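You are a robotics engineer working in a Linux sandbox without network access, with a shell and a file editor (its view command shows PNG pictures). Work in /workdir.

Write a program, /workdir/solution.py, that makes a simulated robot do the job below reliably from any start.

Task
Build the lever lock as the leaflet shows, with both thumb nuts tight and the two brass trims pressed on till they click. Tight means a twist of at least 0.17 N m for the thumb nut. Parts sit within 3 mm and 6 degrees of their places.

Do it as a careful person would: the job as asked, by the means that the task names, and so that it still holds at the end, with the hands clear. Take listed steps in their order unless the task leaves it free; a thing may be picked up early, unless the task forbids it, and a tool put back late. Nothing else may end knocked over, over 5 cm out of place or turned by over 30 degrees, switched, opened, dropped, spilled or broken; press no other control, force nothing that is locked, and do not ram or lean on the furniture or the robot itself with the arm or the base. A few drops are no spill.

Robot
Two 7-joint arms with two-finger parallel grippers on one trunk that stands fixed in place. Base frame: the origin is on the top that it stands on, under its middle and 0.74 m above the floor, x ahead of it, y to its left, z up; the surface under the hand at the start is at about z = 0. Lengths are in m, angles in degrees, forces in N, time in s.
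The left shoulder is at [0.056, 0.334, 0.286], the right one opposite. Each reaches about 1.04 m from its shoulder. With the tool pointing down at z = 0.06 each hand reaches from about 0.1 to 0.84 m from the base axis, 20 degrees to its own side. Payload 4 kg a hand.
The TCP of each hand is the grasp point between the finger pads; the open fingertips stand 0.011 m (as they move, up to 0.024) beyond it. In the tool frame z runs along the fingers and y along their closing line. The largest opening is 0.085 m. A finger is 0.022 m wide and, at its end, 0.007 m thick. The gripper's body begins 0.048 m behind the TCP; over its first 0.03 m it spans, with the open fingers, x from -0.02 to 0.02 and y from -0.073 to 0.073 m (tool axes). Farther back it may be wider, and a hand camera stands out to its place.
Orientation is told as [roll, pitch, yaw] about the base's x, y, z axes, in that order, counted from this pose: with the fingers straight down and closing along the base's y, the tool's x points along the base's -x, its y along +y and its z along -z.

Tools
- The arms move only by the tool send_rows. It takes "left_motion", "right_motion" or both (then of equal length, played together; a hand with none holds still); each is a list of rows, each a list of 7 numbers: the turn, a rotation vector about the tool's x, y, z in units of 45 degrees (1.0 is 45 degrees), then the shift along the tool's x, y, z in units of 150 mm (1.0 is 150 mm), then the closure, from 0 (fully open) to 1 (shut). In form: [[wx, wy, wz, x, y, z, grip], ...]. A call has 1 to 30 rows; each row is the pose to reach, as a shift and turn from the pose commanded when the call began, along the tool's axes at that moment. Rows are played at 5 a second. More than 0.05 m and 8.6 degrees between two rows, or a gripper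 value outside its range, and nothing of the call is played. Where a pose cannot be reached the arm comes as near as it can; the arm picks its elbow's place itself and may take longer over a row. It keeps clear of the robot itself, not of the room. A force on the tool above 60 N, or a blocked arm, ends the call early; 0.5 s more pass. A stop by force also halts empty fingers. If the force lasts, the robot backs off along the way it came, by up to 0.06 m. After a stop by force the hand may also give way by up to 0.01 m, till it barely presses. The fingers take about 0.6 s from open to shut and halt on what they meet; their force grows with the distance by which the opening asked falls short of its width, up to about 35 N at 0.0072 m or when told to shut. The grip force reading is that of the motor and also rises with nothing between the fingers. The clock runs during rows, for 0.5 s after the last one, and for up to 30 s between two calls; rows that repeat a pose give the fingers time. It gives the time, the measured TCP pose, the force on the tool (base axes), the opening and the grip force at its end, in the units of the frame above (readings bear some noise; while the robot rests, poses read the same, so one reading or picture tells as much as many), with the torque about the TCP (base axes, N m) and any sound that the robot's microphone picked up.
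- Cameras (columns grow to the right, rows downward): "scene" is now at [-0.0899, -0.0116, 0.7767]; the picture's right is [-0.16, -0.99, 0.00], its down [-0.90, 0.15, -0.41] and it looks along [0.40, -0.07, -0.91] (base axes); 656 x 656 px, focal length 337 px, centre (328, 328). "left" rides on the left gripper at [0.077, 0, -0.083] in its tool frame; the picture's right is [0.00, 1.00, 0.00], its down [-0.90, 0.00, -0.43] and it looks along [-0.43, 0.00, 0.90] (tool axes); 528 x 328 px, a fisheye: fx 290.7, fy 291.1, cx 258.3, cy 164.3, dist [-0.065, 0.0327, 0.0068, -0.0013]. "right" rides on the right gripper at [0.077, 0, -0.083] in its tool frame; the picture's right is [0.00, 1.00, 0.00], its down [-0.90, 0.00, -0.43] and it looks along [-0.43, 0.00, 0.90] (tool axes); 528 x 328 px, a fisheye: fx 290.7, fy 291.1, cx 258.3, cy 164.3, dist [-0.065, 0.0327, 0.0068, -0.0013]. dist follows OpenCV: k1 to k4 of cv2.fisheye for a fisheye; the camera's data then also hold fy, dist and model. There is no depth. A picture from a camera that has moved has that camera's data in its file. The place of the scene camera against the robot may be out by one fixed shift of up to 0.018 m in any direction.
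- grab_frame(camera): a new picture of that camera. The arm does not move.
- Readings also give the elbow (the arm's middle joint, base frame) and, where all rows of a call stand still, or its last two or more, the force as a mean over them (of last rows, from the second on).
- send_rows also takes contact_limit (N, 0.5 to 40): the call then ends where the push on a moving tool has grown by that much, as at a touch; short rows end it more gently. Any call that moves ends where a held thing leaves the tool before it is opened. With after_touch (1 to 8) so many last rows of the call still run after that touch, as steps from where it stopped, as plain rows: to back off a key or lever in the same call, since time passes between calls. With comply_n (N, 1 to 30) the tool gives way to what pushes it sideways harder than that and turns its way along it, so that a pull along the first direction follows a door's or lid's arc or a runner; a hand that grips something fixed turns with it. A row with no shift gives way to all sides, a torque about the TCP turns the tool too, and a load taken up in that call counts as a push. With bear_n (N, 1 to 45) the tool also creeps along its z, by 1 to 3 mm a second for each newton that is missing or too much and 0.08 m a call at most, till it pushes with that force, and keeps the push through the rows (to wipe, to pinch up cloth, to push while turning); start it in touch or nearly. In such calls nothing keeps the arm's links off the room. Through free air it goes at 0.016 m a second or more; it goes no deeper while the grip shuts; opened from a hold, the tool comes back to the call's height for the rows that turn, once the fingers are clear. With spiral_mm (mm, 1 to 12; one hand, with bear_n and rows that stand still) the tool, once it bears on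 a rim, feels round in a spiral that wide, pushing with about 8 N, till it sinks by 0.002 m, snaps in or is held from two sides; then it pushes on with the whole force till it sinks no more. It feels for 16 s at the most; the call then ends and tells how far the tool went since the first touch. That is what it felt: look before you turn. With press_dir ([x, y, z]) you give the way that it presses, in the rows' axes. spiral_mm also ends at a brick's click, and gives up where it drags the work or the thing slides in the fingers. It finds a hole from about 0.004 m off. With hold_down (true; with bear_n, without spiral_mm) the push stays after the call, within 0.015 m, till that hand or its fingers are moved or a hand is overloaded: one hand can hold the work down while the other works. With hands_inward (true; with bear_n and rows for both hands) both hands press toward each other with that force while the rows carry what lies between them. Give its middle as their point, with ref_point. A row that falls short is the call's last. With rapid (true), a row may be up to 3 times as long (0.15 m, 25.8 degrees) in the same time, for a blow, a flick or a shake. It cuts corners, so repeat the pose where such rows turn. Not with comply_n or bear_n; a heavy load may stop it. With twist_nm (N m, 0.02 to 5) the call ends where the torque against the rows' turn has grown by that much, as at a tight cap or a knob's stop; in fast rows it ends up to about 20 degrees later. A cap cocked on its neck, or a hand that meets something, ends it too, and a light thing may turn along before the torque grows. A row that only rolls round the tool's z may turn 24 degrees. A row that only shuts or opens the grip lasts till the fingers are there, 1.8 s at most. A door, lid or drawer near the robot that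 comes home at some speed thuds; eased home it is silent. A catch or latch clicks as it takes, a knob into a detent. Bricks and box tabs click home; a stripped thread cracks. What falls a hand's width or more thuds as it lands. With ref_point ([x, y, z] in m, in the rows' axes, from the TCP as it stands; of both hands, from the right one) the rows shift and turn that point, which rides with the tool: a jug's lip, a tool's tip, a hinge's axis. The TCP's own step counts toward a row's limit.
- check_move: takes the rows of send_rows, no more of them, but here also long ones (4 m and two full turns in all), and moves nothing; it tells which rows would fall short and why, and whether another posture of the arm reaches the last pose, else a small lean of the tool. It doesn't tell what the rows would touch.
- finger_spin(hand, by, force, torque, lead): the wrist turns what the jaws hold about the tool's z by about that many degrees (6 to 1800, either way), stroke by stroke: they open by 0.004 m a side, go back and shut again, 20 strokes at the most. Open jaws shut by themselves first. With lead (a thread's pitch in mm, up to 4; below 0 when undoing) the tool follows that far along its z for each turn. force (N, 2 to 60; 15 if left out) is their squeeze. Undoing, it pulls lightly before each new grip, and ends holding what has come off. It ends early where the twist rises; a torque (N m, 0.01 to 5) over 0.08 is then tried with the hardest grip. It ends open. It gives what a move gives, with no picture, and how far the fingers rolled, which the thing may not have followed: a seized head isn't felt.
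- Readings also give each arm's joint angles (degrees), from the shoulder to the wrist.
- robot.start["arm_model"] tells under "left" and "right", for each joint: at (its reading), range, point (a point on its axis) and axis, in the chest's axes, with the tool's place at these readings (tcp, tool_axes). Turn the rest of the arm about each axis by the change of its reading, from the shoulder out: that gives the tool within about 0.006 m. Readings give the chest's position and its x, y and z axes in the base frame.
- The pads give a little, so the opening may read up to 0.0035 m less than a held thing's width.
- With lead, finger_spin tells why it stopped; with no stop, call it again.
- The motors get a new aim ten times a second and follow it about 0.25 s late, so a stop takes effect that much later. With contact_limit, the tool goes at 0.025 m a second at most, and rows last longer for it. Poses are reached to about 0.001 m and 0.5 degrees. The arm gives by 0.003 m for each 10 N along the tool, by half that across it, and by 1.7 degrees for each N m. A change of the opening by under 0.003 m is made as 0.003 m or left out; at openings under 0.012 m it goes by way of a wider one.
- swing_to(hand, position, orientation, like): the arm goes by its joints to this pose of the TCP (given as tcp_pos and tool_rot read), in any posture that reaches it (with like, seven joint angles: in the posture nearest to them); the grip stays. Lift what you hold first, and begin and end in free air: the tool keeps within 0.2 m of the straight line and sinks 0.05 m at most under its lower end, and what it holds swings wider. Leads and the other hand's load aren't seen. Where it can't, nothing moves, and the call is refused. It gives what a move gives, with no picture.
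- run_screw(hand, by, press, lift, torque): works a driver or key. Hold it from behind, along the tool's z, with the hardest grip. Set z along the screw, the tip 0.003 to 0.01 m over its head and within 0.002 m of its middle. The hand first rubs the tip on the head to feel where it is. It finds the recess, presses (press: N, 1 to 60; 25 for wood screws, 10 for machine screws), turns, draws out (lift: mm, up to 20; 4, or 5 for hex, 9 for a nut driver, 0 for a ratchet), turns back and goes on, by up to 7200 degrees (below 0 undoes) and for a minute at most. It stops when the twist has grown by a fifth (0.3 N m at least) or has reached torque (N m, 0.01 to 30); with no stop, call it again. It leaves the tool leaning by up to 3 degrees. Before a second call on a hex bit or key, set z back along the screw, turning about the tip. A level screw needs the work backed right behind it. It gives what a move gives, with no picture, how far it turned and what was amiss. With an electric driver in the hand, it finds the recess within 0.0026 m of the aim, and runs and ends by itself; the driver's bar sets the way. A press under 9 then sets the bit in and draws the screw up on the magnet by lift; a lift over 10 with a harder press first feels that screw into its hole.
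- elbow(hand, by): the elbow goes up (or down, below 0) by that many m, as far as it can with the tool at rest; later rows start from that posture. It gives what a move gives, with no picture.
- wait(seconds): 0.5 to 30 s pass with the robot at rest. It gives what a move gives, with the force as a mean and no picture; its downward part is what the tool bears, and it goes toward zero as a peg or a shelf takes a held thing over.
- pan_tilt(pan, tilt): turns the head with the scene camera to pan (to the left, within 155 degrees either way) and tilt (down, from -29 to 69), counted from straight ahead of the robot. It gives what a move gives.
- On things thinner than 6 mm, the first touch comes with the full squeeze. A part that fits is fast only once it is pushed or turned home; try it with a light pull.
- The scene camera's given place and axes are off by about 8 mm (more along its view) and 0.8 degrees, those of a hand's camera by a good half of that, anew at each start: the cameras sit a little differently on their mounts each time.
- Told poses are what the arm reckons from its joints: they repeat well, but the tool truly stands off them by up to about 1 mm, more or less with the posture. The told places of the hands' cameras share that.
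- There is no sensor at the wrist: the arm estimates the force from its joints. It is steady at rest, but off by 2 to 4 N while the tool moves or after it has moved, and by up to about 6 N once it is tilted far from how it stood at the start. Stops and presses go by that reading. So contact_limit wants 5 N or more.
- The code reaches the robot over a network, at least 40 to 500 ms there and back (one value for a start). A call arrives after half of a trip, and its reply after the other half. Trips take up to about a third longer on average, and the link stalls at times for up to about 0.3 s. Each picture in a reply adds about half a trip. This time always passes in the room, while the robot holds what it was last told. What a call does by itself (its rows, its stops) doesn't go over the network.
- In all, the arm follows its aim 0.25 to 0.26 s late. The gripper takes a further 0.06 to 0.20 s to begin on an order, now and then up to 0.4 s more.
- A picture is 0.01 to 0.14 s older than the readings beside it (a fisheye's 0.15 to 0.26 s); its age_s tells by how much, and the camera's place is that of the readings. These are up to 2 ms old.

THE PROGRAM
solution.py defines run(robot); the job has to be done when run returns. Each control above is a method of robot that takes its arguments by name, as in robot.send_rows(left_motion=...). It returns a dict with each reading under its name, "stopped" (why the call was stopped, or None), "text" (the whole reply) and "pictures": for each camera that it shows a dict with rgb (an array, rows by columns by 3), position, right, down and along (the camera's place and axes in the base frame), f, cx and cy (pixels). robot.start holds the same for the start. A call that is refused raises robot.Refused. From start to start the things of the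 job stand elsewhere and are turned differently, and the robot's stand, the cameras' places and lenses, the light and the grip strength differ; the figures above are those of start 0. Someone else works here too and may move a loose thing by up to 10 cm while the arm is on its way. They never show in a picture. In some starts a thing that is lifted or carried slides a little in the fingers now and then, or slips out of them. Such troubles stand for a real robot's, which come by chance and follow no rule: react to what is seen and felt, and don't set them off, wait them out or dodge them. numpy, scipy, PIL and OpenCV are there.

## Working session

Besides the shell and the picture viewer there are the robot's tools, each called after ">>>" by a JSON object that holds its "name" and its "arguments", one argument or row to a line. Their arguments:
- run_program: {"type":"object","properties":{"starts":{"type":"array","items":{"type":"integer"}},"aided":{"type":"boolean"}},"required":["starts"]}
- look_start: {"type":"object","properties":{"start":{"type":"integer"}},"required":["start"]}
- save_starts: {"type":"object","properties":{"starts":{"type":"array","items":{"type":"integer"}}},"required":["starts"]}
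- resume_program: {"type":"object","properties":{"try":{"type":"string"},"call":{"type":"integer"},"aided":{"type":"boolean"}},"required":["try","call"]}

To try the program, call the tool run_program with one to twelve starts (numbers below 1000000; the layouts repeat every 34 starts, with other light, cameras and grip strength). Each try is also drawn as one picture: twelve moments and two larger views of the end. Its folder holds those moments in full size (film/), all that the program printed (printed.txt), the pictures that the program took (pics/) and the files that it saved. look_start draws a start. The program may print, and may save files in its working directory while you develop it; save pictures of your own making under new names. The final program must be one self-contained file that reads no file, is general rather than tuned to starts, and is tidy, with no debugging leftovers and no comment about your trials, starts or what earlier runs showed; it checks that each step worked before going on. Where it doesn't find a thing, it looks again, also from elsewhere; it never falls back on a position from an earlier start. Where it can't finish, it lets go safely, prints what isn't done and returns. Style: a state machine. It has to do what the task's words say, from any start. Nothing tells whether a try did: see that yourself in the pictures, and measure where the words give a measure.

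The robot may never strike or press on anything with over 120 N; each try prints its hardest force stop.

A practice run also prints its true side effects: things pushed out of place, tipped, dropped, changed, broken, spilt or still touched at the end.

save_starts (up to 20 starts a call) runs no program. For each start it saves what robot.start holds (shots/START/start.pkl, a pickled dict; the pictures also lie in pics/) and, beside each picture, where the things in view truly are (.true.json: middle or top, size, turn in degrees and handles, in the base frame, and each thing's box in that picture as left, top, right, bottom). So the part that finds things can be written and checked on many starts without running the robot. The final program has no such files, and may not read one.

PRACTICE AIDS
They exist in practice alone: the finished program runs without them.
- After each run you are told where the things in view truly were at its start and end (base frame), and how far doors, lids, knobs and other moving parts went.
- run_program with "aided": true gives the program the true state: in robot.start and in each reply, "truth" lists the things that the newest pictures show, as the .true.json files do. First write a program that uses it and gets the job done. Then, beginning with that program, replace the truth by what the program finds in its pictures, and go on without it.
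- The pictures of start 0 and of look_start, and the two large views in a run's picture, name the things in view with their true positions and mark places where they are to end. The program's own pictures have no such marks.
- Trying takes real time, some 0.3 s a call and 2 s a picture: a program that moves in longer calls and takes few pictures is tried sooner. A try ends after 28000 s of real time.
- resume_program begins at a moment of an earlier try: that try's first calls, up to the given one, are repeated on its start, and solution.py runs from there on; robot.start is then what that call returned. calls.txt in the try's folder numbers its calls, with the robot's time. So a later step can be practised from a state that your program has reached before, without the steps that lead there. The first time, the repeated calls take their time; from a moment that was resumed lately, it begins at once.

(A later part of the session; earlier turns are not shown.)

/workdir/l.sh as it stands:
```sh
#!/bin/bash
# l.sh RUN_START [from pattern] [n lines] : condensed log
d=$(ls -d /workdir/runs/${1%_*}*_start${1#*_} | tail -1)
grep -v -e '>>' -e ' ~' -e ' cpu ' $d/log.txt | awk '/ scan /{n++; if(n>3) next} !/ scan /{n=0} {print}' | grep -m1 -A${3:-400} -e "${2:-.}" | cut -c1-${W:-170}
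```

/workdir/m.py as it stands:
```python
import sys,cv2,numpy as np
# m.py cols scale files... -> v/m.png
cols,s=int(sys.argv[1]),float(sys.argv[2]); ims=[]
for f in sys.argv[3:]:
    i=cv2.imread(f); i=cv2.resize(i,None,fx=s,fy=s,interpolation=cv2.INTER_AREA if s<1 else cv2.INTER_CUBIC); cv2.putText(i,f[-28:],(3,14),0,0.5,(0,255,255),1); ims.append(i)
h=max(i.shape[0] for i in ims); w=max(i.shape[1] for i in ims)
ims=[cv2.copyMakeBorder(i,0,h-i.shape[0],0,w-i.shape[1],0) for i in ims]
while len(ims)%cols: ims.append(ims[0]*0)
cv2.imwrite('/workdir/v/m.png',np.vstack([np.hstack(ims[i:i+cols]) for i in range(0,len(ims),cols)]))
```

>>> {"name": "run_program", "arguments": {
  "starts": [174,181,187,188,189,190,191,192,193,194,195,196]
}}

```text
start 174: the program ran to its end; ended at 2017 s after 912 calls; force stops 0; side effects: none; picture: runs/027_start174/film.png
truly, at the start (base frame, m): latch bolt middle [0.293, -0.191, 0.009], turned 6.0 degrees; latch spring middle [0.304, 0.064, 0.007], turned -159.0 degrees; latch follower middle [0.542, 0.033, 0.011], turned -46.0 degrees; snib slide middle [0.251, 0.049, 0.01], turned -152.0 degrees; dead bolt middle [0.055, 0.189, 0.012], turned 97.0 degrees; red lever plate middle [0.4, 0.183, 0.018], turned 0.0 degrees; blue lever plate middle [0.494, 0.127, 0.018], turned 0.0 degrees; yellow lever plate middle [0.306, 0.184, 0.018], turned 0.0 degrees; green lever plate middle [0.306, 0.128, 0.018], turned 0.0 degrees; purple lever plate middle [0.4, 0.127, 0.018], turned 0.0 degrees; key barrel middle [0.216, -0.048, 0.011], turned -64.0 degrees; spacer sleeve middle [0.694, 0.001, 0.013], turned 20.0 degrees; spacer sleeve middle [0.564, -0.04, 0.013], turned -8.0 degrees; clear lock plate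 middle [0.613, -0.169, 0.009], turned -135.0 degrees; spindle knob middle [0.693, 0.28, 0.034], turned -45.0 degrees; lever key middle [0.63, 0.165, 0.044], turned -1.0 degrees
truly, at the end (base frame, m): latch bolt middle [0.378, 0.023, 0.031], turned 0.0 degrees; latch spring middle [0.46, 0.028, 0.029], turned 179.0 degrees; latch follower middle [0.436, -0.005, 0.033], turned 0.0 degrees; snib slide middle [0.485, -0.039, 0.032], turned 0.0 degrees; dead bolt middle [0.364, -0.015, 0.034], turned 0.0 degrees; red lever plate middle [0.383, -0.015, 0.028], turned 0.0 degrees; blue lever plate middle [0.383, -0.015, 0.032], turned -1.0 degrees; yellow lever plate middle [0.383, -0.015, 0.036], turned 0.0 degrees; green lever plate middle [0.383, -0.015, 0.04], turned 0.0 degrees; purple lever plate middle [0.383, -0.015, 0.044], turned -1.0 degrees; key barrel middle [0.388, -0.04, 0.033], turned -1.0 degrees; spacer sleeve middle [0.47, 0.005, 0.035], turned 42.0 degrees; spacer sleeve middle [0.354, -0.047, 0.035], turned 0.0 degrees; clear lock plate middle [0.411, -0.007, 0.056], turned 0.0 degrees; spindle knob middle [0.439, -0.015, 0.059], turned -91.0 degrees; lever key middle [0.379, -0.062, 0.057], turned 168.0 degrees
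snib: it slipped out of the left hand
blue lever: it slipped out of the left hand
yellow lever: the left arm cannot make way
sleeve: it slipped out of the right hand
thumb nut: it slipped out of the right hand
key: it slipped out of the left hand
key: the fingers did not close on it
key: the fingers did not close on it
key: the fingers did not close on it
The lock is built.

start 181: the simulator could not run this start; take another

start 187: the program ran to its end; ended at 818 s after 390 calls; force stops 0; side effects: none; picture: runs/027_start187/film.png
truly, at the start (base frame, m): latch bolt middle [0.097, 0.645, 0.009], turned 160.0 degrees; latch spring middle [0.186, 0.308, 0.007], turned 70.0 degrees; latch follower middle [0.38, 0.671, 0.011], turned 100.0 degrees; snib slide middle [0.254, 0.568, 0.01], turned -91.0 degrees; dead bolt middle [0.365, 0.606, 0.012], turned 162.0 degrees; red lever plate middle [0.491, 0.393, 0.018], turned -90.0 degrees; blue lever plate middle [0.435, 0.299, 0.018], turned -90.0 degrees; yellow lever plate middle [0.49, 0.487, 0.018], turned -90.0 degrees; green lever plate middle [0.434, 0.487, 0.018], turned -90.0 degrees; purple lever plate middle [0.435, 0.393, 0.018], turned -90.0 degrees; key barrel middle [0.22, 0.521, 0.011], turned -155.0 degrees; spacer sleeve middle [0.381, 0.204, 0.013], turned -147.0 degrees; spacer sleeve middle [0.249, 0.268, 0.013], turned -122.0 degrees; clear lock plate middle [0.223, 0.125, 0.009], turned 104.0 degrees; spindle knob middle [0.335, 0.262, 0.034], turned 173.0 degrees; lever key middle [0.476, 0.122, 0.044], turned -101.0 degrees
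truly, at the end (base frame, m): latch bolt middle [0.084, 0.581, 0.014], turned 96.0 degrees; latch spring middle [0.328, 0.34, 0.029], turned -90.0 degrees; latch follower middle [0.38, 0.671, 0.011], turned 100.0 degrees; snib slide middle [0.257, 0.574, 0.01], turned -97.0 degrees; dead bolt middle [0.365, 0.606, 0.012], turned 162.0 degrees; red lever plate middle [0.491, 0.393, 0.018], turned -90.0 degrees; blue lever plate middle [0.435, 0.299, 0.018], turned -90.0 degrees; yellow lever plate middle [0.49, 0.487, 0.018], turned -90.0 degrees; green lever plate middle [0.434, 0.487, 0.018], turned -90.0 degrees; purple lever plate middle [0.435, 0.393, 0.018], turned -90.0 degrees; key barrel middle [0.212, 0.521, 0.011], turned -139.0 degrees; spacer sleeve middle [0.381, 0.204, 0.013], turned -147.0 degrees; spacer sleeve middle [0.249, 0.268, 0.013], turned -122.0 degrees; clear lock plate middle [0.223, 0.125, 0.009], turned 104.0 degrees; spindle knob middle [0.335, 0.262, 0.034], turned 173.0 degrees; lever key middle [0.476, 0.122, 0.044], turned -101.0 degrees
spring: swing_to was refused: it found no way there; nothing moved
spring: swing_to was refused: it found no way there; nothing moved
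latch bolt: it slipped out of the left hand
latch bolt: too many tries to take it anew
Not done: latch bolt, snib, follower, dead bolt, red lever, blue lever, yellow lever, green lever, purple lever, sleeve, sleeve, key barrel, clear plate, thumb nut, thumb nut, oval trim, round trim, key, knob

start 188: the program ran to its end; ended at 1959 s after 879 calls; force stops 0; side effects: none; picture: runs/027_start188/film.png
truly, at the start (base frame, m): latch bolt middle [0.239, 0.304, 0.009], turned 36.0 degrees; latch spring middle [0.508, -0.19, 0.007], turned 87.0 degrees; latch follower middle [0.411, 0.294, 0.011], turned -124.0 degrees; snib slide middle [0.062, 0.206, 0.01], turned -145.0 degrees; dead bolt middle [0.157, 0.093, 0.012], turned 8.0 degrees; red lever plate middle [0.478, -0.114, 0.018], turned -94.0 degrees; blue lever plate middle [0.415, -0.203, 0.018], turned -94.0 degrees; yellow lever plate middle [0.485, -0.02, 0.018], turned -94.0 degrees; green lever plate middle [0.429, -0.016, 0.018], turned -94.0 degrees; purple lever plate middle [0.422, -0.11, 0.018], turned -94.0 degrees; key barrel middle [0.462, 0.184, 0.011], turned -71.0 degrees; spacer sleeve middle [0.142, -0.347, 0.013], turned -45.0 degrees; spacer sleeve middle [0.434, -0.36, 0.021], turned 83.0 degrees; clear lock plate middle [0.294, -0.344, 0.009], turned -91.0 degrees; spindle knob middle [0.547, -0.427, 0.034], turned 27.0 degrees; lever key middle [0.47, -0.327, 0.044], turned -95.0 degrees
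truly, at the end (base frame, m): latch bolt middle [0.324, -0.078, 0.031], turned -90.0 degrees; latch spring middle [0.328, -0.16, 0.029], turned 90.0 degrees; latch follower middle [0.295, -0.136, 0.033], turned -92.0 degrees; snib slide middle [0.261, -0.186, 0.032], turned -90.0 degrees; dead bolt middle [0.285, -0.064, 0.034], turned -90.0 degrees; blue lever plate middle [0.285, -0.083, 0.032], turned -90.0 degrees; yellow lever plate middle [0.285, -0.083, 0.036], turned -90.0 degrees; green lever plate middle [0.285, -0.082, 0.04], turned -91.0 degrees; purple lever plate middle [0.285, -0.083, 0.044], turned -90.0 degrees; key barrel middle [0.259, -0.088, 0.033], turned -94.0 degrees; spacer sleeve middle [0.305, -0.17, 0.035], turned 53.0 degrees; spacer sleeve middle [0.253, -0.055, 0.035], turned -110.0 degrees; clear lock plate middle [0.294, -0.111, 0.056], turned -90.0 degrees; spindle knob middle [0.285, -0.138, 0.059], turned 82.0 degrees; lever key middle [0.258, -0.089, 0.058], turned -90.0 degrees; thumb nut middle [0.253, -0.054, 0.058], turned -93.0 degrees
spring: it slipped out of the right hand
spring: it slipped out of the right hand
dead bolt: it slipped out of the right hand
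green lever: it slipped out of the left hand
purple lever: it slipped out of the left hand
sleeve: swing_to was refused: it found no way there; nothing moved
sleeve: swing_to was refused: it found no way there; nothing moved
key barrel: it slipped out of the right hand
oval trim: it slipped out of the right hand
The lock is built.

start 189: the program ran to its end; ended at 3186 s after 1348 calls; force stops 0; side effects: none; picture: runs/027_start189/film.png
truly, at the start (base frame, m): latch bolt middle [0.495, 0.768, 0.009], turned -86.0 degrees; latch spring middle [0.338, 0.52, 0.007], turned -53.0 degrees; latch follower middle [0.142, 0.389, 0.011], turned 101.0 degrees; snib slide middle [0.5, 0.636, 0.01], turned 64.0 degrees; dead bolt middle [0.283, 0.796, 0.012], turned -2.0 degrees; red lever plate middle [0.479, 0.408, 0.018], turned -85.0 degrees; blue lever plate middle [0.43, 0.31, 0.018], turned -85.0 degrees; yellow lever plate middle [0.471, 0.502, 0.018], turned -85.0 degrees; green lever plate middle [0.416, 0.498, 0.018], turned -85.0 degrees; purple lever plate middle [0.423, 0.404, 0.018], turned -85.0 degrees; key barrel middle [0.191, 0.43, 0.011], turned -74.0 degrees; spacer sleeve middle [0.256, 0.259, 0.013], turned -129.0 degrees; spacer sleeve middle [0.431, 0.21, 0.013], turned 14.0 degrees; clear lock plate middle [0.229, 0.091, 0.009], turned 161.0 degrees; spindle knob middle [0.213, 0.21, 0.034], turned -85.0 degrees; lever key middle [0.474, 0.141, 0.044], turned -84.0 degrees
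truly, at the end (base frame, m): latch bolt middle [0.325, 0.423, 0.031], turned -90.0 degrees; latch spring middle [0.328, 0.34, 0.029], turned 90.0 degrees; latch follower middle [0.296, 0.364, 0.033], turned -91.0 degrees; snib slide middle [0.261, 0.315, 0.032], turned -89.0 degrees; dead bolt middle [0.285, 0.436, 0.034], turned -90.0 degrees; red lever plate middle [0.286, 0.418, 0.028], turned -90.0 degrees; blue lever plate middle [0.285, 0.418, 0.032], turned -90.0 degrees; yellow lever plate middle [0.285, 0.418, 0.036], turned -90.0 degrees; green lever plate middle [0.285, 0.418, 0.04], turned -90.0 degrees; purple lever plate middle [0.285, 0.418, 0.044], turned -90.0 degrees; key barrel middle [0.259, 0.411, 0.033], turned -90.0 degrees; spacer sleeve middle [0.305, 0.33, 0.035], turned -1.0 degrees; spacer sleeve middle [0.254, 0.446, 0.035], turned 25.0 degrees; clear lock plate middle [0.293, 0.389, 0.056], turned -90.0 degrees; spindle knob middle [0.286, 0.361, 0.059], turned 84.0 degrees; lever key middle [0.259, 0.412, 0.058], turned -90.0 degrees
follower: it slipped out of the left hand
yellow lever: it slipped out of the left hand
yellow lever: it slipped out of the left hand
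sleeve: it slipped out of the right hand
thumb nut: it slipped out of the left hand
thumb nut: it did not run down tight
thumb nut: it did not run down tight
thumb nut: it did not run down tight
thumb nut: it did not run down tight
knob: it slipped out of the left hand
knob: the right hand does not reach there
knob: the right hand does not reach there
The lock is built.

start 190: the program ran to its end; ended at 1966 s after 953 calls; force stops 0; side effects: none; picture: runs/027_start190/film.png
truly, at the start (base frame, m): latch bolt middle [0.159, 0.025, 0.009], turned 6.0 degrees; latch spring middle [0.49, 0.222, 0.007], turned -8.0 degrees; latch follower middle [0.458, -0.179, 0.011], turned -137.0 degrees; snib slide middle [0.139, -0.077, 0.01], turned -123.0 degrees; dead bolt middle [0.071, 0.168, 0.012], turned 102.0 degrees; red lever plate middle [0.384, 0.179, 0.018], turned -8.0 degrees; blue lever plate middle [0.469, 0.11, 0.018], turned -8.0 degrees; yellow lever plate middle [0.291, 0.193, 0.018], turned -8.0 degrees; green lever plate middle [0.283, 0.137, 0.018], turned -8.0 degrees; purple lever plate middle [0.376, 0.124, 0.018], turned -8.0 degrees; key barrel middle [0.559, 0.002, 0.011], turned 8.0 degrees; spacer sleeve middle [0.729, 0.07, 0.013], turned -80.0 degrees; spacer sleeve middle [0.723, 0.126, 0.013], turned 154.0 degrees; clear lock plate middle [0.65, -0.165, 0.009], turned 28.0 degrees; spindle knob middle [0.66, 0.252, 0.034], turned 90.0 degrees; lever key middle [0.606, 0.159, 0.044], turned -3.0 degrees
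truly, at the end (base frame, m): latch bolt middle [0.378, 0.024, 0.031], turned 0.0 degrees; latch spring middle [0.46, 0.028, 0.029], turned 0.0 degrees; latch follower middle [0.435, -0.005, 0.033], turned 0.0 degrees; snib slide middle [0.486, -0.039, 0.032], turned 0.0 degrees; dead bolt middle [0.365, -0.015, 0.034], turned 0.0 degrees; blue lever plate middle [0.383, -0.015, 0.032], turned 0.0 degrees; yellow lever plate middle [0.383, -0.015, 0.036], turned -1.0 degrees; green lever plate middle [0.382, -0.015, 0.04], turned 0.0 degrees; purple lever plate middle [0.383, -0.015, 0.044], turned 0.0 degrees; key barrel middle [0.389, -0.042, 0.033], turned 0.0 degrees; spacer sleeve middle [0.47, 0.005, 0.035], turned -40.0 degrees; spacer sleeve middle [0.354, -0.046, 0.035], turned 44.0 degrees; clear lock plate middle [0.411, -0.007, 0.056], turned 0.0 degrees; spindle knob middle [0.438, -0.015, 0.059], turned 90.0 degrees; lever key middle [0.389, -0.041, 0.058], turned 0.0 degrees; thumb nut middle [0.354, -0.047, 0.058], turned 126.0 degrees
snib: it slipped out of the left hand
blue lever: it slipped out of the left hand
blue lever: the fingers did not close on it
sleeve: it slipped out of the left hand
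thumb nut: it slipped out of the right hand
key: it slipped out of the left hand
The lock is built.

start 191: the program ran to its end; ended at 1090 s after 579 calls; force stops 0; side effects: none; picture: runs/027_start191/film.png
truly, at the start (base frame, m): latch bolt middle [0.323, 0.568, 0.009], turned 89.0 degrees; latch spring middle [0.498, 0.607, 0.007], turned -41.0 degrees; latch follower middle [0.23, 0.768, 0.011], turned 5.0 degrees; snib slide middle [0.172, 0.645, 0.01], turned 10.0 degrees; dead bolt middle [-0.001, 0.578, 0.012], turned 156.0 degrees; red lever plate middle [0.484, 0.38, 0.018], turned -91.0 degrees; blue lever plate middle [0.426, 0.287, 0.018], turned -91.0 degrees; yellow lever plate middle [0.486, 0.474, 0.018], turned -91.0 degrees; green lever plate middle [0.43, 0.475, 0.018], turned -91.0 degrees; purple lever plate middle [0.428, 0.381, 0.018], turned -91.0 degrees; key barrel middle [0.383, 0.66, 0.011], turned 60.0 degrees; spacer sleeve middle [0.19, 0.336, 0.013], turned -78.0 degrees; spacer sleeve middle [0.114, 0.198, 0.013], turned -91.0 degrees; clear lock plate middle [0.29, 0.179, 0.009], turned -86.0 degrees; spindle knob middle [0.58, 0.123, 0.034], turned -93.0 degrees; lever key middle [0.463, 0.175, 0.044], turned -87.0 degrees
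truly, at the end (base frame, m): latch bolt middle [0.325, 0.422, 0.031], turned -90.0 degrees; latch spring middle [0.328, 0.34, 0.029], turned 90.0 degrees; latch follower middle [0.295, 0.365, 0.033], turned -90.0 degrees; snib slide middle [0.261, 0.315, 0.032], turned -90.0 degrees; dead bolt middle [0.286, 0.435, 0.034], turned -90.0 degrees; red lever plate middle [0.286, 0.417, 0.028], turned -90.0 degrees; blue lever plate middle [0.285, 0.417, 0.032], turned -90.0 degrees; yellow lever plate middle [0.285, 0.418, 0.036], turned -90.0 degrees; green lever plate middle [0.286, 0.417, 0.04], turned -90.0 degrees; purple lever plate middle [0.286, 0.417, 0.044], turned -91.0 degrees; key barrel middle [0.259, 0.411, 0.033], turned -89.0 degrees; spacer sleeve middle [0.305, 0.33, 0.035], turned -50.0 degrees; spacer sleeve middle [0.253, 0.446, 0.035], turned -42.0 degrees; clear lock plate middle [0.262, 0.046, 0.009], turned 110.0 degrees; spindle knob middle [0.58, 0.123, 0.034], turned -93.0 degrees; lever key middle [0.463, 0.175, 0.044], turned -87.0 degrees
latch bolt: it slipped out of the left hand
dead bolt: it slipped out of the left hand
red lever: it slipped out of the left hand
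purple lever: it slipped out of the left hand
clear plate: it slipped out of the left hand
clear plate: the fingers met something beside it
clear plate: swing_to was refused: it found no way there; nothing moved
clear plate: swing_to was refused: it found no way there; nothing moved
clear plate: swing_to was refused: it found no way there; nothing moved
clear plate: swing_to was refused: it found no way there; nothing moved
clear plate: swing_to was refused: it found no way there; nothing moved
clear plate: swing_to was refused: it found no way there; nothing moved
clear plate: swing_to was refused: it found no way there; nothing moved
clear plate: swing_to was refused: it found no way there; nothing moved
clear plate: swing_to was refused: it found no way there; nothing moved
clear plate: swing_to was refused: it found no way there; nothing moved
clear plate: too many tries to get over troubles
Not done: clear plate, thumb nut, thumb nut, oval trim, round trim, key, knob

start 192: the program ran to its end; ended at 2065 s after 963 calls; force stops 1, the hardest at 60 N; side effects: none; picture: runs/027_start192/film.png
truly, at the start (base frame, m): latch bolt middle [0.299, 0.601, 0.009], turned 5.0 degrees; latch spring middle [0.162, 0.532, 0.007], turned -78.0 degrees; latch follower middle [0.282, 0.724, 0.011], turned 56.0 degrees; snib slide middle [0.312, 0.521, 0.01], turned 68.0 degrees; dead bolt middle [0.385, 0.764, 0.012], turned 1.0 degrees; red lever plate middle [0.431, 0.363, 0.018], turned -94.0 degrees; blue lever plate middle [0.368, 0.274, 0.018], turned -94.0 degrees; yellow lever plate middle [0.438, 0.457, 0.018], turned -94.0 degrees; green lever plate middle [0.383, 0.461, 0.018], turned -94.0 degrees; purple lever plate middle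 [0.375, 0.367, 0.018], turned -94.0 degrees; key barrel middle [0.204, 0.475, 0.011], turned -12.0 degrees; spacer sleeve middle [0.428, -0.025, 0.013], turned -57.0 degrees; spacer sleeve middle [0.389, 0.017, 0.013], turned -78.0 degrees; clear lock plate middle [0.197, 0.064, 0.009], turned 15.0 degrees; spindle knob middle [0.295, 0.194, 0.034], turned 91.0 degrees; lever key middle [0.44, 0.132, 0.044], turned -89.0 degrees
truly, at the end (base frame, m): 
spring: it slipped out of the left hand
dead bolt: it slipped out of the left hand
dead bolt: the fingers did not close on it
green lever: it slipped out of the left hand
key barrel: it slipped out of the left hand
oval trim: it slipped out of the left hand
The lock is built.

start 193: the program ran to its end; ended at 428 s after 175 calls; force stops 0; side effects: none; picture: runs/027_start193/film.png
truly, at the start (base frame, m): latch bolt middle [0.161, -0.029, 0.009], turned 29.0 degrees; latch spring middle [0.425, -0.129, 0.007], turned 11.0 degrees; latch follower middle [0.024, -0.145, 0.011], turned -58.0 degrees; snib slide middle [0.224, 0.075, 0.01], turned 55.0 degrees; dead bolt middle [0.207, -0.173, 0.012], turned -153.0 degrees; red lever plate middle [0.403, 0.196, 0.018], turned -1.0 degrees; blue lever plate middle [0.496, 0.139, 0.018], turned -1.0 degrees; yellow lever plate middle [0.309, 0.197, 0.018], turned -1.0 degrees; green lever plate middle [0.308, 0.141, 0.018], turned -1.0 degrees; purple lever plate middle [0.402, 0.14, 0.018], turned -1.0 degrees; key barrel middle [0.123, 0.086, 0.011], turned 97.0 degrees; spacer sleeve middle [0.701, 0.033, 0.013], turned -32.0 degrees; spacer sleeve middle [0.607, 0.055, 0.013], turned 175.0 degrees; clear lock plate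 middle [0.642, -0.105, 0.009], turned -53.0 degrees; spindle knob middle [0.719, 0.111, 0.042], turned -27.0 degrees; lever key middle [0.636, 0.182, 0.044], turned 0.0 degrees
truly, at the end (base frame, m): latch bolt middle [0.378, 0.024, 0.031], turned 0.0 degrees; latch spring middle [0.46, 0.028, 0.029], turned 0.0 degrees; latch follower middle [0.447, -0.006, 0.029], turned 40.0 degrees; snib slide middle [0.485, -0.039, 0.032], turned -1.0 degrees; dead bolt middle [0.207, -0.173, 0.012], turned -153.0 degrees; red lever plate middle [0.403, 0.196, 0.018], turned -1.0 degrees; blue lever plate middle [0.496, 0.139, 0.018], turned -1.0 degrees; yellow lever plate middle [0.309, 0.197, 0.018], turned -1.0 degrees; green lever plate middle [0.308, 0.141, 0.018], turned -1.0 degrees; purple lever plate middle [0.402, 0.14, 0.018], turned -1.0 degrees; key barrel middle [0.123, 0.086, 0.011], turned 97.0 degrees; spacer sleeve middle [0.701, 0.033, 0.013], turned -32.0 degrees; spacer sleeve middle [0.607, 0.055, 0.013], turned 175.0 degrees; clear lock plate middle [0.642, -0.105, 0.009], turned -53.0 degrees; spindle knob middle [0.719, 0.111, 0.042], turned -27.0 degrees; lever key middle [0.636, 0.182, 0.044], turned 0.0 degrees
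follower: it slipped out of the left hand
follower: too many tries to find a way to take it
Not done: follower, dead bolt, red lever, blue lever, yellow lever, green lever, purple lever, sleeve, sleeve, key barrel, clear plate, thumb nut, thumb nut, oval trim, round trim, key, knob

start 194: the program ran to its end; ended at 2496 s after 1105 calls; force stops 0; side effects: none; picture: runs/027_start194/film.png
truly, at the start (base frame, m): latch bolt middle [0.189, -0.203, 0.009], turned 12.0 degrees; latch spring middle [0.573, 0.193, 0.007], turned 112.0 degrees; latch follower middle [0.251, -0.086, 0.011], turned -134.0 degrees; snib slide middle [0.255, -0.002, 0.01], turned 28.0 degrees; dead bolt middle [0.125, 0.076, 0.012], turned -151.0 degrees; red lever plate middle [0.411, 0.176, 0.018], turned -6.0 degrees; blue lever plate middle [0.498, 0.111, 0.018], turned -6.0 degrees; yellow lever plate middle [0.317, 0.186, 0.018], turned -6.0 degrees; green lever plate middle [0.311, 0.13, 0.018], turned -6.0 degrees; purple lever plate middle [0.405, 0.12, 0.018], turned -6.0 degrees; key barrel middle [0.227, 0.178, 0.011], turned -57.0 degrees; spacer sleeve middle [0.558, 0.045, 0.013], turned -146.0 degrees; spacer sleeve middle [0.776, 0.001, 0.013], turned 134.0 degrees; clear lock plate middle [0.614, -0.102, 0.009], turned 153.0 degrees; spindle knob middle [0.669, 0.026, 0.034], turned -162.0 degrees; lever key middle [0.615, 0.171, 0.044], turned 0.0 degrees
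truly, at the end (base frame, m): latch bolt middle [0.378, 0.024, 0.031], turned 0.0 degrees; latch spring middle [0.46, 0.028, 0.029], turned -180.0 degrees; latch follower middle [0.435, -0.005, 0.033], turned 0.0 degrees; snib slide middle [0.485, -0.039, 0.032], turned 0.0 degrees; dead bolt middle [0.364, -0.015, 0.034], turned 0.0 degrees; red lever plate middle [0.383, -0.015, 0.028], turned 0.0 degrees; blue lever plate middle [0.383, -0.015, 0.032], turned 0.0 degrees; yellow lever plate middle [0.383, -0.015, 0.036], turned 0.0 degrees; green lever plate middle [0.383, -0.015, 0.04], turned 0.0 degrees; purple lever plate middle [0.383, -0.015, 0.044], turned -1.0 degrees; key barrel middle [0.389, -0.041, 0.033], turned 0.0 degrees; spacer sleeve middle [0.354, -0.047, 0.035], turned 0.0 degrees; spacer sleeve middle [0.47, 0.005, 0.035], turned 2.0 degrees; clear lock plate middle [0.41, -0.007, 0.056], turned 0.0 degrees; spindle knob middle [0.669, 0.026, 0.034], turned -162.0 degrees; lever key middle [0.615, 0.171, 0.044], turned 0.0 degrees
snib: it slipped out of the left hand
blue lever: it slipped out of the left hand
sleeve: it slipped out of the right hand
sleeve: the fingers did not close on it
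thumb nut: it slipped out of the right hand
thumb nut: it slipped out of the right hand
thumb nut: it did not run down tight
thumb nut: it did not run down tight
thumb nut: it did not run down tight
thumb nut: it did not run down tight
thumb nut: it did not run down tight
thumb nut: it did not run down tight
thumb nut: it did not run down tight
thumb nut: it did not run down tight
thumb nut: it did not run down tight
thumb nut: it did not run down tight
thumb nut: it did not run down tight
thumb nut: too many tries to get over troubles
Not done: thumb nut, thumb nut, oval trim, round trim, key, knob

start 195: the simulator could not run this start; take another

start 196: the simulator could not run this start; take another
```

```bash
cd /workdir; ls runs/027_start181 runs/027_start195 2>&1 | head; W=200 ./l.sh 027_174 "INJECT key" 90
```

```text
runs/027_start181:
aims.txt
log.txt
o013_align.jpg
o014_align.jpg
o016_examine.jpg
o017_approach.jpg
o018_align.jpg
o019_inspect.jpg
o021_align.jpg
774 1709s INJECT key case [-22.32 -33.71 104.80]
776 1713s TROUBLE carry it slipped out of the left hand
784 1725s identify [0.55 0.50 0.46 0.49 0.50]
784 1725s examined 0.55 [389.42 -40.58 94.31] [0.18 -0.20 0.00] 0.14 [35.91 0.41]
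784 1725s plan key left 0.22 True 0.14 0.00 0.12 0.10 4.80 0.00
788 1741s close look 0.81 [-0.08 0.41 -0.00] [-0.00 0.00 0.81] 2
791 1748s down [-0.08 0.09 -0.31] 14.80 14.80
792 1749s closed 0.00 4.80
793 1751s TROUBLE grasp the fingers did not close on it
801 1763s identify [0.53 0.49 0.45 0.49 0.47 0.48]
801 1763s examined 0.53 [389.43 -40.30 94.31] [0.09 -0.14 0.00] 0.14 [35.91 0.60]
801 1763s plan key right 0.26 True 0.14 0.00 0.14 0.12 4.80 0.00
806 1786s close look 0.82 [-0.43 0.35 -0.00] [0.00 -0.00 -0.53] 2
809 1793s down [-0.02 -0.24 0.19] 14.80 14.40
810 1795s closed 0.00 4.80
811 1796s TROUBLE grasp the fingers did not close on it
819 1813s identify [0.42 0.52 0.54 0.55 0.67]
819 1813s examined 0.67 [371.22 53.18 54.21] [-17.77 93.14 -40.10] 102.90 [95.25 103.82]
819 1813s plan key left 22.63 True 54.78 60.00 7.13 11.69 31.60 0.00
824 1841s close look 0.44 [-0.04 0.07 -0.04] [0.67 0.48 0.19] 2
827 1849s down [0.29 -0.21 -0.11] 41.60 42.50
828 1851s closed 0.00 31.60
829 1853s TROUBLE grasp the fingers did not close on it
839 1871s identify [0.25 0.50 0.62]
839 1871s examined 0.62 [412.33 -46.33 58.78] [41.01 -99.09 4.57] 83.01 [23.99 83.11]
839 1871s plan key left 15.56 True 55.01 28.00 4.62 4.04 31.60 0.00
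845 1899s close look 0.35 [-0.08 0.53 0.67] [0.50 -0.00 0.06] 2
848 1905s down [0.21 -0.15 -0.22] 41.60 41.70
849 1907s closed 32.00 31.60 [6.50 -0.90 -2.10]
852 1911s !! swing_to None ['heard: pop']
864 1929s held [0.86]
864 1929s align 0.56 [-0.51 -0.54 -0.12] held 0.86 [-0.13 0.22 -0.15] [-0.24 -0.25 -0.09]
867 1940s insert [-0.05 -0.34 -1.91] [-0.30 2.30 -0.10]
873 1948s sits 1.11 [0.26 -1.08 -0.04] [0.00 -0.54 3.29]
873 1948s plan knob left 0.07 True 0.00 0.00 0.06 0.01 36 0.00
877 1961s close look 0.75 [-1.58 -0.22 0.00] [0.00 -0.00 -18.21] 0
880 1969s down [0.39 -0.04 -0.17] 46 46.40
881 1971s closed 35.50 36 [3.30 2.10 -0.80]
890 1982s gauge [0.00 0.30 -1.20 1.00 -0.88 1.40 -2.80 0.75 -1.60 1.18] -1.35
903 1998s held [0.78 0.51 0.51 0.53]
903 1998s align 0.50 [-1.01 -0.19 -0.24] held 0.78 [0.21 -0.03 -0.08] [0.38 0.00 -0.00]
906 2008s insert [0.71 -0.10 0.26] [2.10 2.10 5.00]
912 2016s sits 1.63 [0.30 0.36 -0.51] [0.00 -0.00 0.33]
```

```bash
cd /workdir && W=230 ./l.sh 027_187 "plan spring" 75 | grep -v -e identify -e " down " -e " insert "
```

```text
12 55s plan spring right 11.84 True 10.00 10.00 3.18 7.01 12.80 0.00
14 71s REFUSED swing_to swing_to was refused: it found no way there; nothing moved {'hand': 'right', 'position': [0.188, 0.311, 0.14], 'orientation': [-0.0, 10.0, -112.485], 'like': [79.615, 47.798, -0.015, 65.399, 2.506, 57.056, 
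15 71s TROUBLE approach swing_to was refused: it found no way there; nothing moved
16 73s plan spring right 11.84 True 10.00 10.00 3.18 7.01 12.80 0.00
16 73s REFUSED swing_to swing_to was refused: it found no way there; nothing moved {'hand': 'right', 'position': [0.188, 0.311, 0.14], 'orientation': [-0.0, 10.0, -112.485], 'like': [79.615, 47.798, -0.015, 65.399, 2.506, 57.056, 
17 73s TROUBLE approach swing_to was refused: it found no way there; nothing moved
19 90s plan spring left 16.55 False 52.00 52.00 7.32 7.13 12.80 0.00
24 120s close look 0.69 [-0.85 -0.10 -0.00] [-0.00 0.00 0.91] 0
28 128s closed 12.90 12.80 [1.60 0.10 0.80]
57 176s plan spring left 7.85 True 0.00 0.00 0.09 6.56 12.80 0.00
62 194s close look 0.74 [-1.01 -0.00 -0.00] [-0.00 -0.00 -0.19] 0
66 202s closed 12.90 12.80 [0.80 1.10 -0.30]
77 220s held [0.70 0.47 0.47 0.45]
77 220s align 0.67 [-0.05 -0.76 0.37] held 0.70 [-0.58 0.04 0.01] [-0.00 -0.22 0.42]
86 237s sits 1.09 [-0.34 -0.02 -0.05] [0.00 0.02 -0.27]
86 237s plan latch bolt left 3.55 True 0.00 0.00 0.18 2.06 8.00 0.00
91 247s close look 0.81 [-0.43 -0.02 -0.00] [-0.00 0.00 0.03] 0
95 256s closed 8.00 8.00 [2.60 1.80 2.20]
107 274s INJECT latch bolt mid [-130.43 -37.48 65.55]
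109 278s TROUBLE carry it slipped out of the left hand
117 288s examined 0.74 [263.48 542.54 13.66] [7.12 21.99 -17.30] 91.14 [135.63 107.66]
117 288s plan latch bolt left 4.74 False 13.78 55.00 1.27 6.15 15.80 35.00
121 302s close look 0.82 [-0.40 0.00 -0.13] [-0.00 0.11 0.00] 2
125 310s closed 16.10 15.80 [1.10 2.40 2.10]
150 349s examined 0.76 [92.49 582.33 14.05] [-11.31 2.20 -9.57] 89.65 [282.39 179.40]
150 349s plan latch bolt left 4.07 False 13.57 55.00 1.15 6.15 15.80 35.00
155 366s close look 0.83 [0.17 0.00 0.47] [0.00 -0.01 0.00] 2
159 374s closed 16.10 15.80 [2.10 0.20 0.80]
187 413s examined 0.75 [92.47 582.17 13.95] [-11.33 2.04 -12.22] 89.62 [282.32 179.32]
187 413s plan latch bolt left 4.08 False 13.70 55.00 1.16 6.15 15.80 35.00
191 429s close look 0.83 [-0.24 0.00 0.39] [0.00 -0.12 0.00] 2
195 437s closed 16.10 15.80 [1.60 -0.50 0.80]
216 470s examined 0.74 [91.25 581.84 14.04] [-12.55 1.71 -12.13] 90.29 [283.13 177.99]
216 470s plan latch bolt left 4.07 False 13.59 55.00 1.15 6.15 15.80 35.00
220 486s close look 0.84 [0.19 0.00 0.05] [0.00 -0.00 -0.00] 2
224 494s closed 16.10 15.80 [-0.20 1.00 3.50]
252 534s examined 0.74 [83.14 579.24 13.61] [-20.66 -0.90 -12.56] 89.36 [288.47 172.34]
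252 534s plan latch bolt left 4.69 False 14.11 55.00 1.22 6.15 15.80 35.00
256 549s close look 0.87 [-0.12 0.00 0.23] [0.00 0.17 -0.00] 2
260 557s closed 16.10 15.80 [1.70 -0.60 1.30]
281 590s examined 0.74 [91.42 582.56 13.90] [-12.39 2.43 -9.72] 90.00 [283.41 178.16]
281 590s plan latch bolt left 4.09 False 14.00 55.00 1.17 6.15 15.80 35.00
285 607s close look 0.85 [-0.16 0.00 0.06] [0.00 0.17 -0.00] 2
289 615s closed 16.10 15.80 [0.80 -0.90 1.40]
310 648s examined 0.74 [91.32 581.45 13.65] [-12.49 1.31 -12.51] 89.79 [282.88 178.88]
310 648s plan latch bolt left 4.42 False 14.18 55.00 1.20 6.15 15.80 35.00
314 664s close look 0.86 [-0.39 0.00 0.42] [0.00 0.17 -0.00] 2
318 672s closed 16.10 15.80 [0.50 -1.20 0.50]
339 704s examined 0.75 [93.51 583.11 13.89] [-10.29 2.98 -11.39] 89.79 [282.00 178.06]
```

```bash
cd /workdir && tail -4 runs/027_start181/log.txt | cut -c1-200; tail -3 runs/027_start195/log.txt | cut -c1-200; tail -3 runs/027_start196/log.txt | cut -c1-200; ls runs/027_start181 | grep -v -e '^[op][0-9]'; ls -la --time-style=full-iso runs/027_start{181,195,196,174,189}/log.txt; cd runs/027_start174; ls o*examine* o*inspect* | tail -14; cd /workdir; python m.py 4 0.25 $(ls runs/027_start174/o*.jpg | tail -16)
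```

```text
318 685s insert [-0.26 -0.12 0.60] [-1.70 -2.80 8.10]
318 685s >> release 3
322 691s >> choose 3
322 691s >> examine 3
350 666s >> note_slip 9
352 669s >> choose 9
352 669s >> examine 9
341 651s >> insert 7
343 656s insert [0.24 -0.21 -1.87] [1.90 0.90 0.40]
343 656s >> release 7
aims.txt
log.txt
pics
printed.txt
solution.py
st
text.txt
-rw-r--r-- 1 agent agent 26185 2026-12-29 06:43:51.185508305 +0000 runs/027_start174/log.txt
-rw-r--r-- 1 agent agent  6366 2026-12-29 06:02:02.144042330 +0000 runs/027_start181/log.txt
-rw-r--r-- 1 agent agent 36478 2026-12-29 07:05:08.507491926 +0000 runs/027_start189/log.txt
-rw-r--r-- 1 agent agent  8445 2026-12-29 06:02:07.715746155 +0000 runs/027_start195/log.txt
-rw-r--r-- 1 agent agent  7892 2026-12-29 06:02:21.202218498 +0000 runs/027_start196/log.txt
o058_examine.jpg
o061_inspect.jpg
o064_inspect.jpg
o068_inspect.jpg
o072_inspect.jpg
o075_examine.jpg
o082_inspect.jpg
o086_inspect.jpg
o089_examine.jpg
o092_examine.jpg
o095_examine.jpg
o098_examine.jpg
o101_inspect.jpg
o108_inspect.jpg
```

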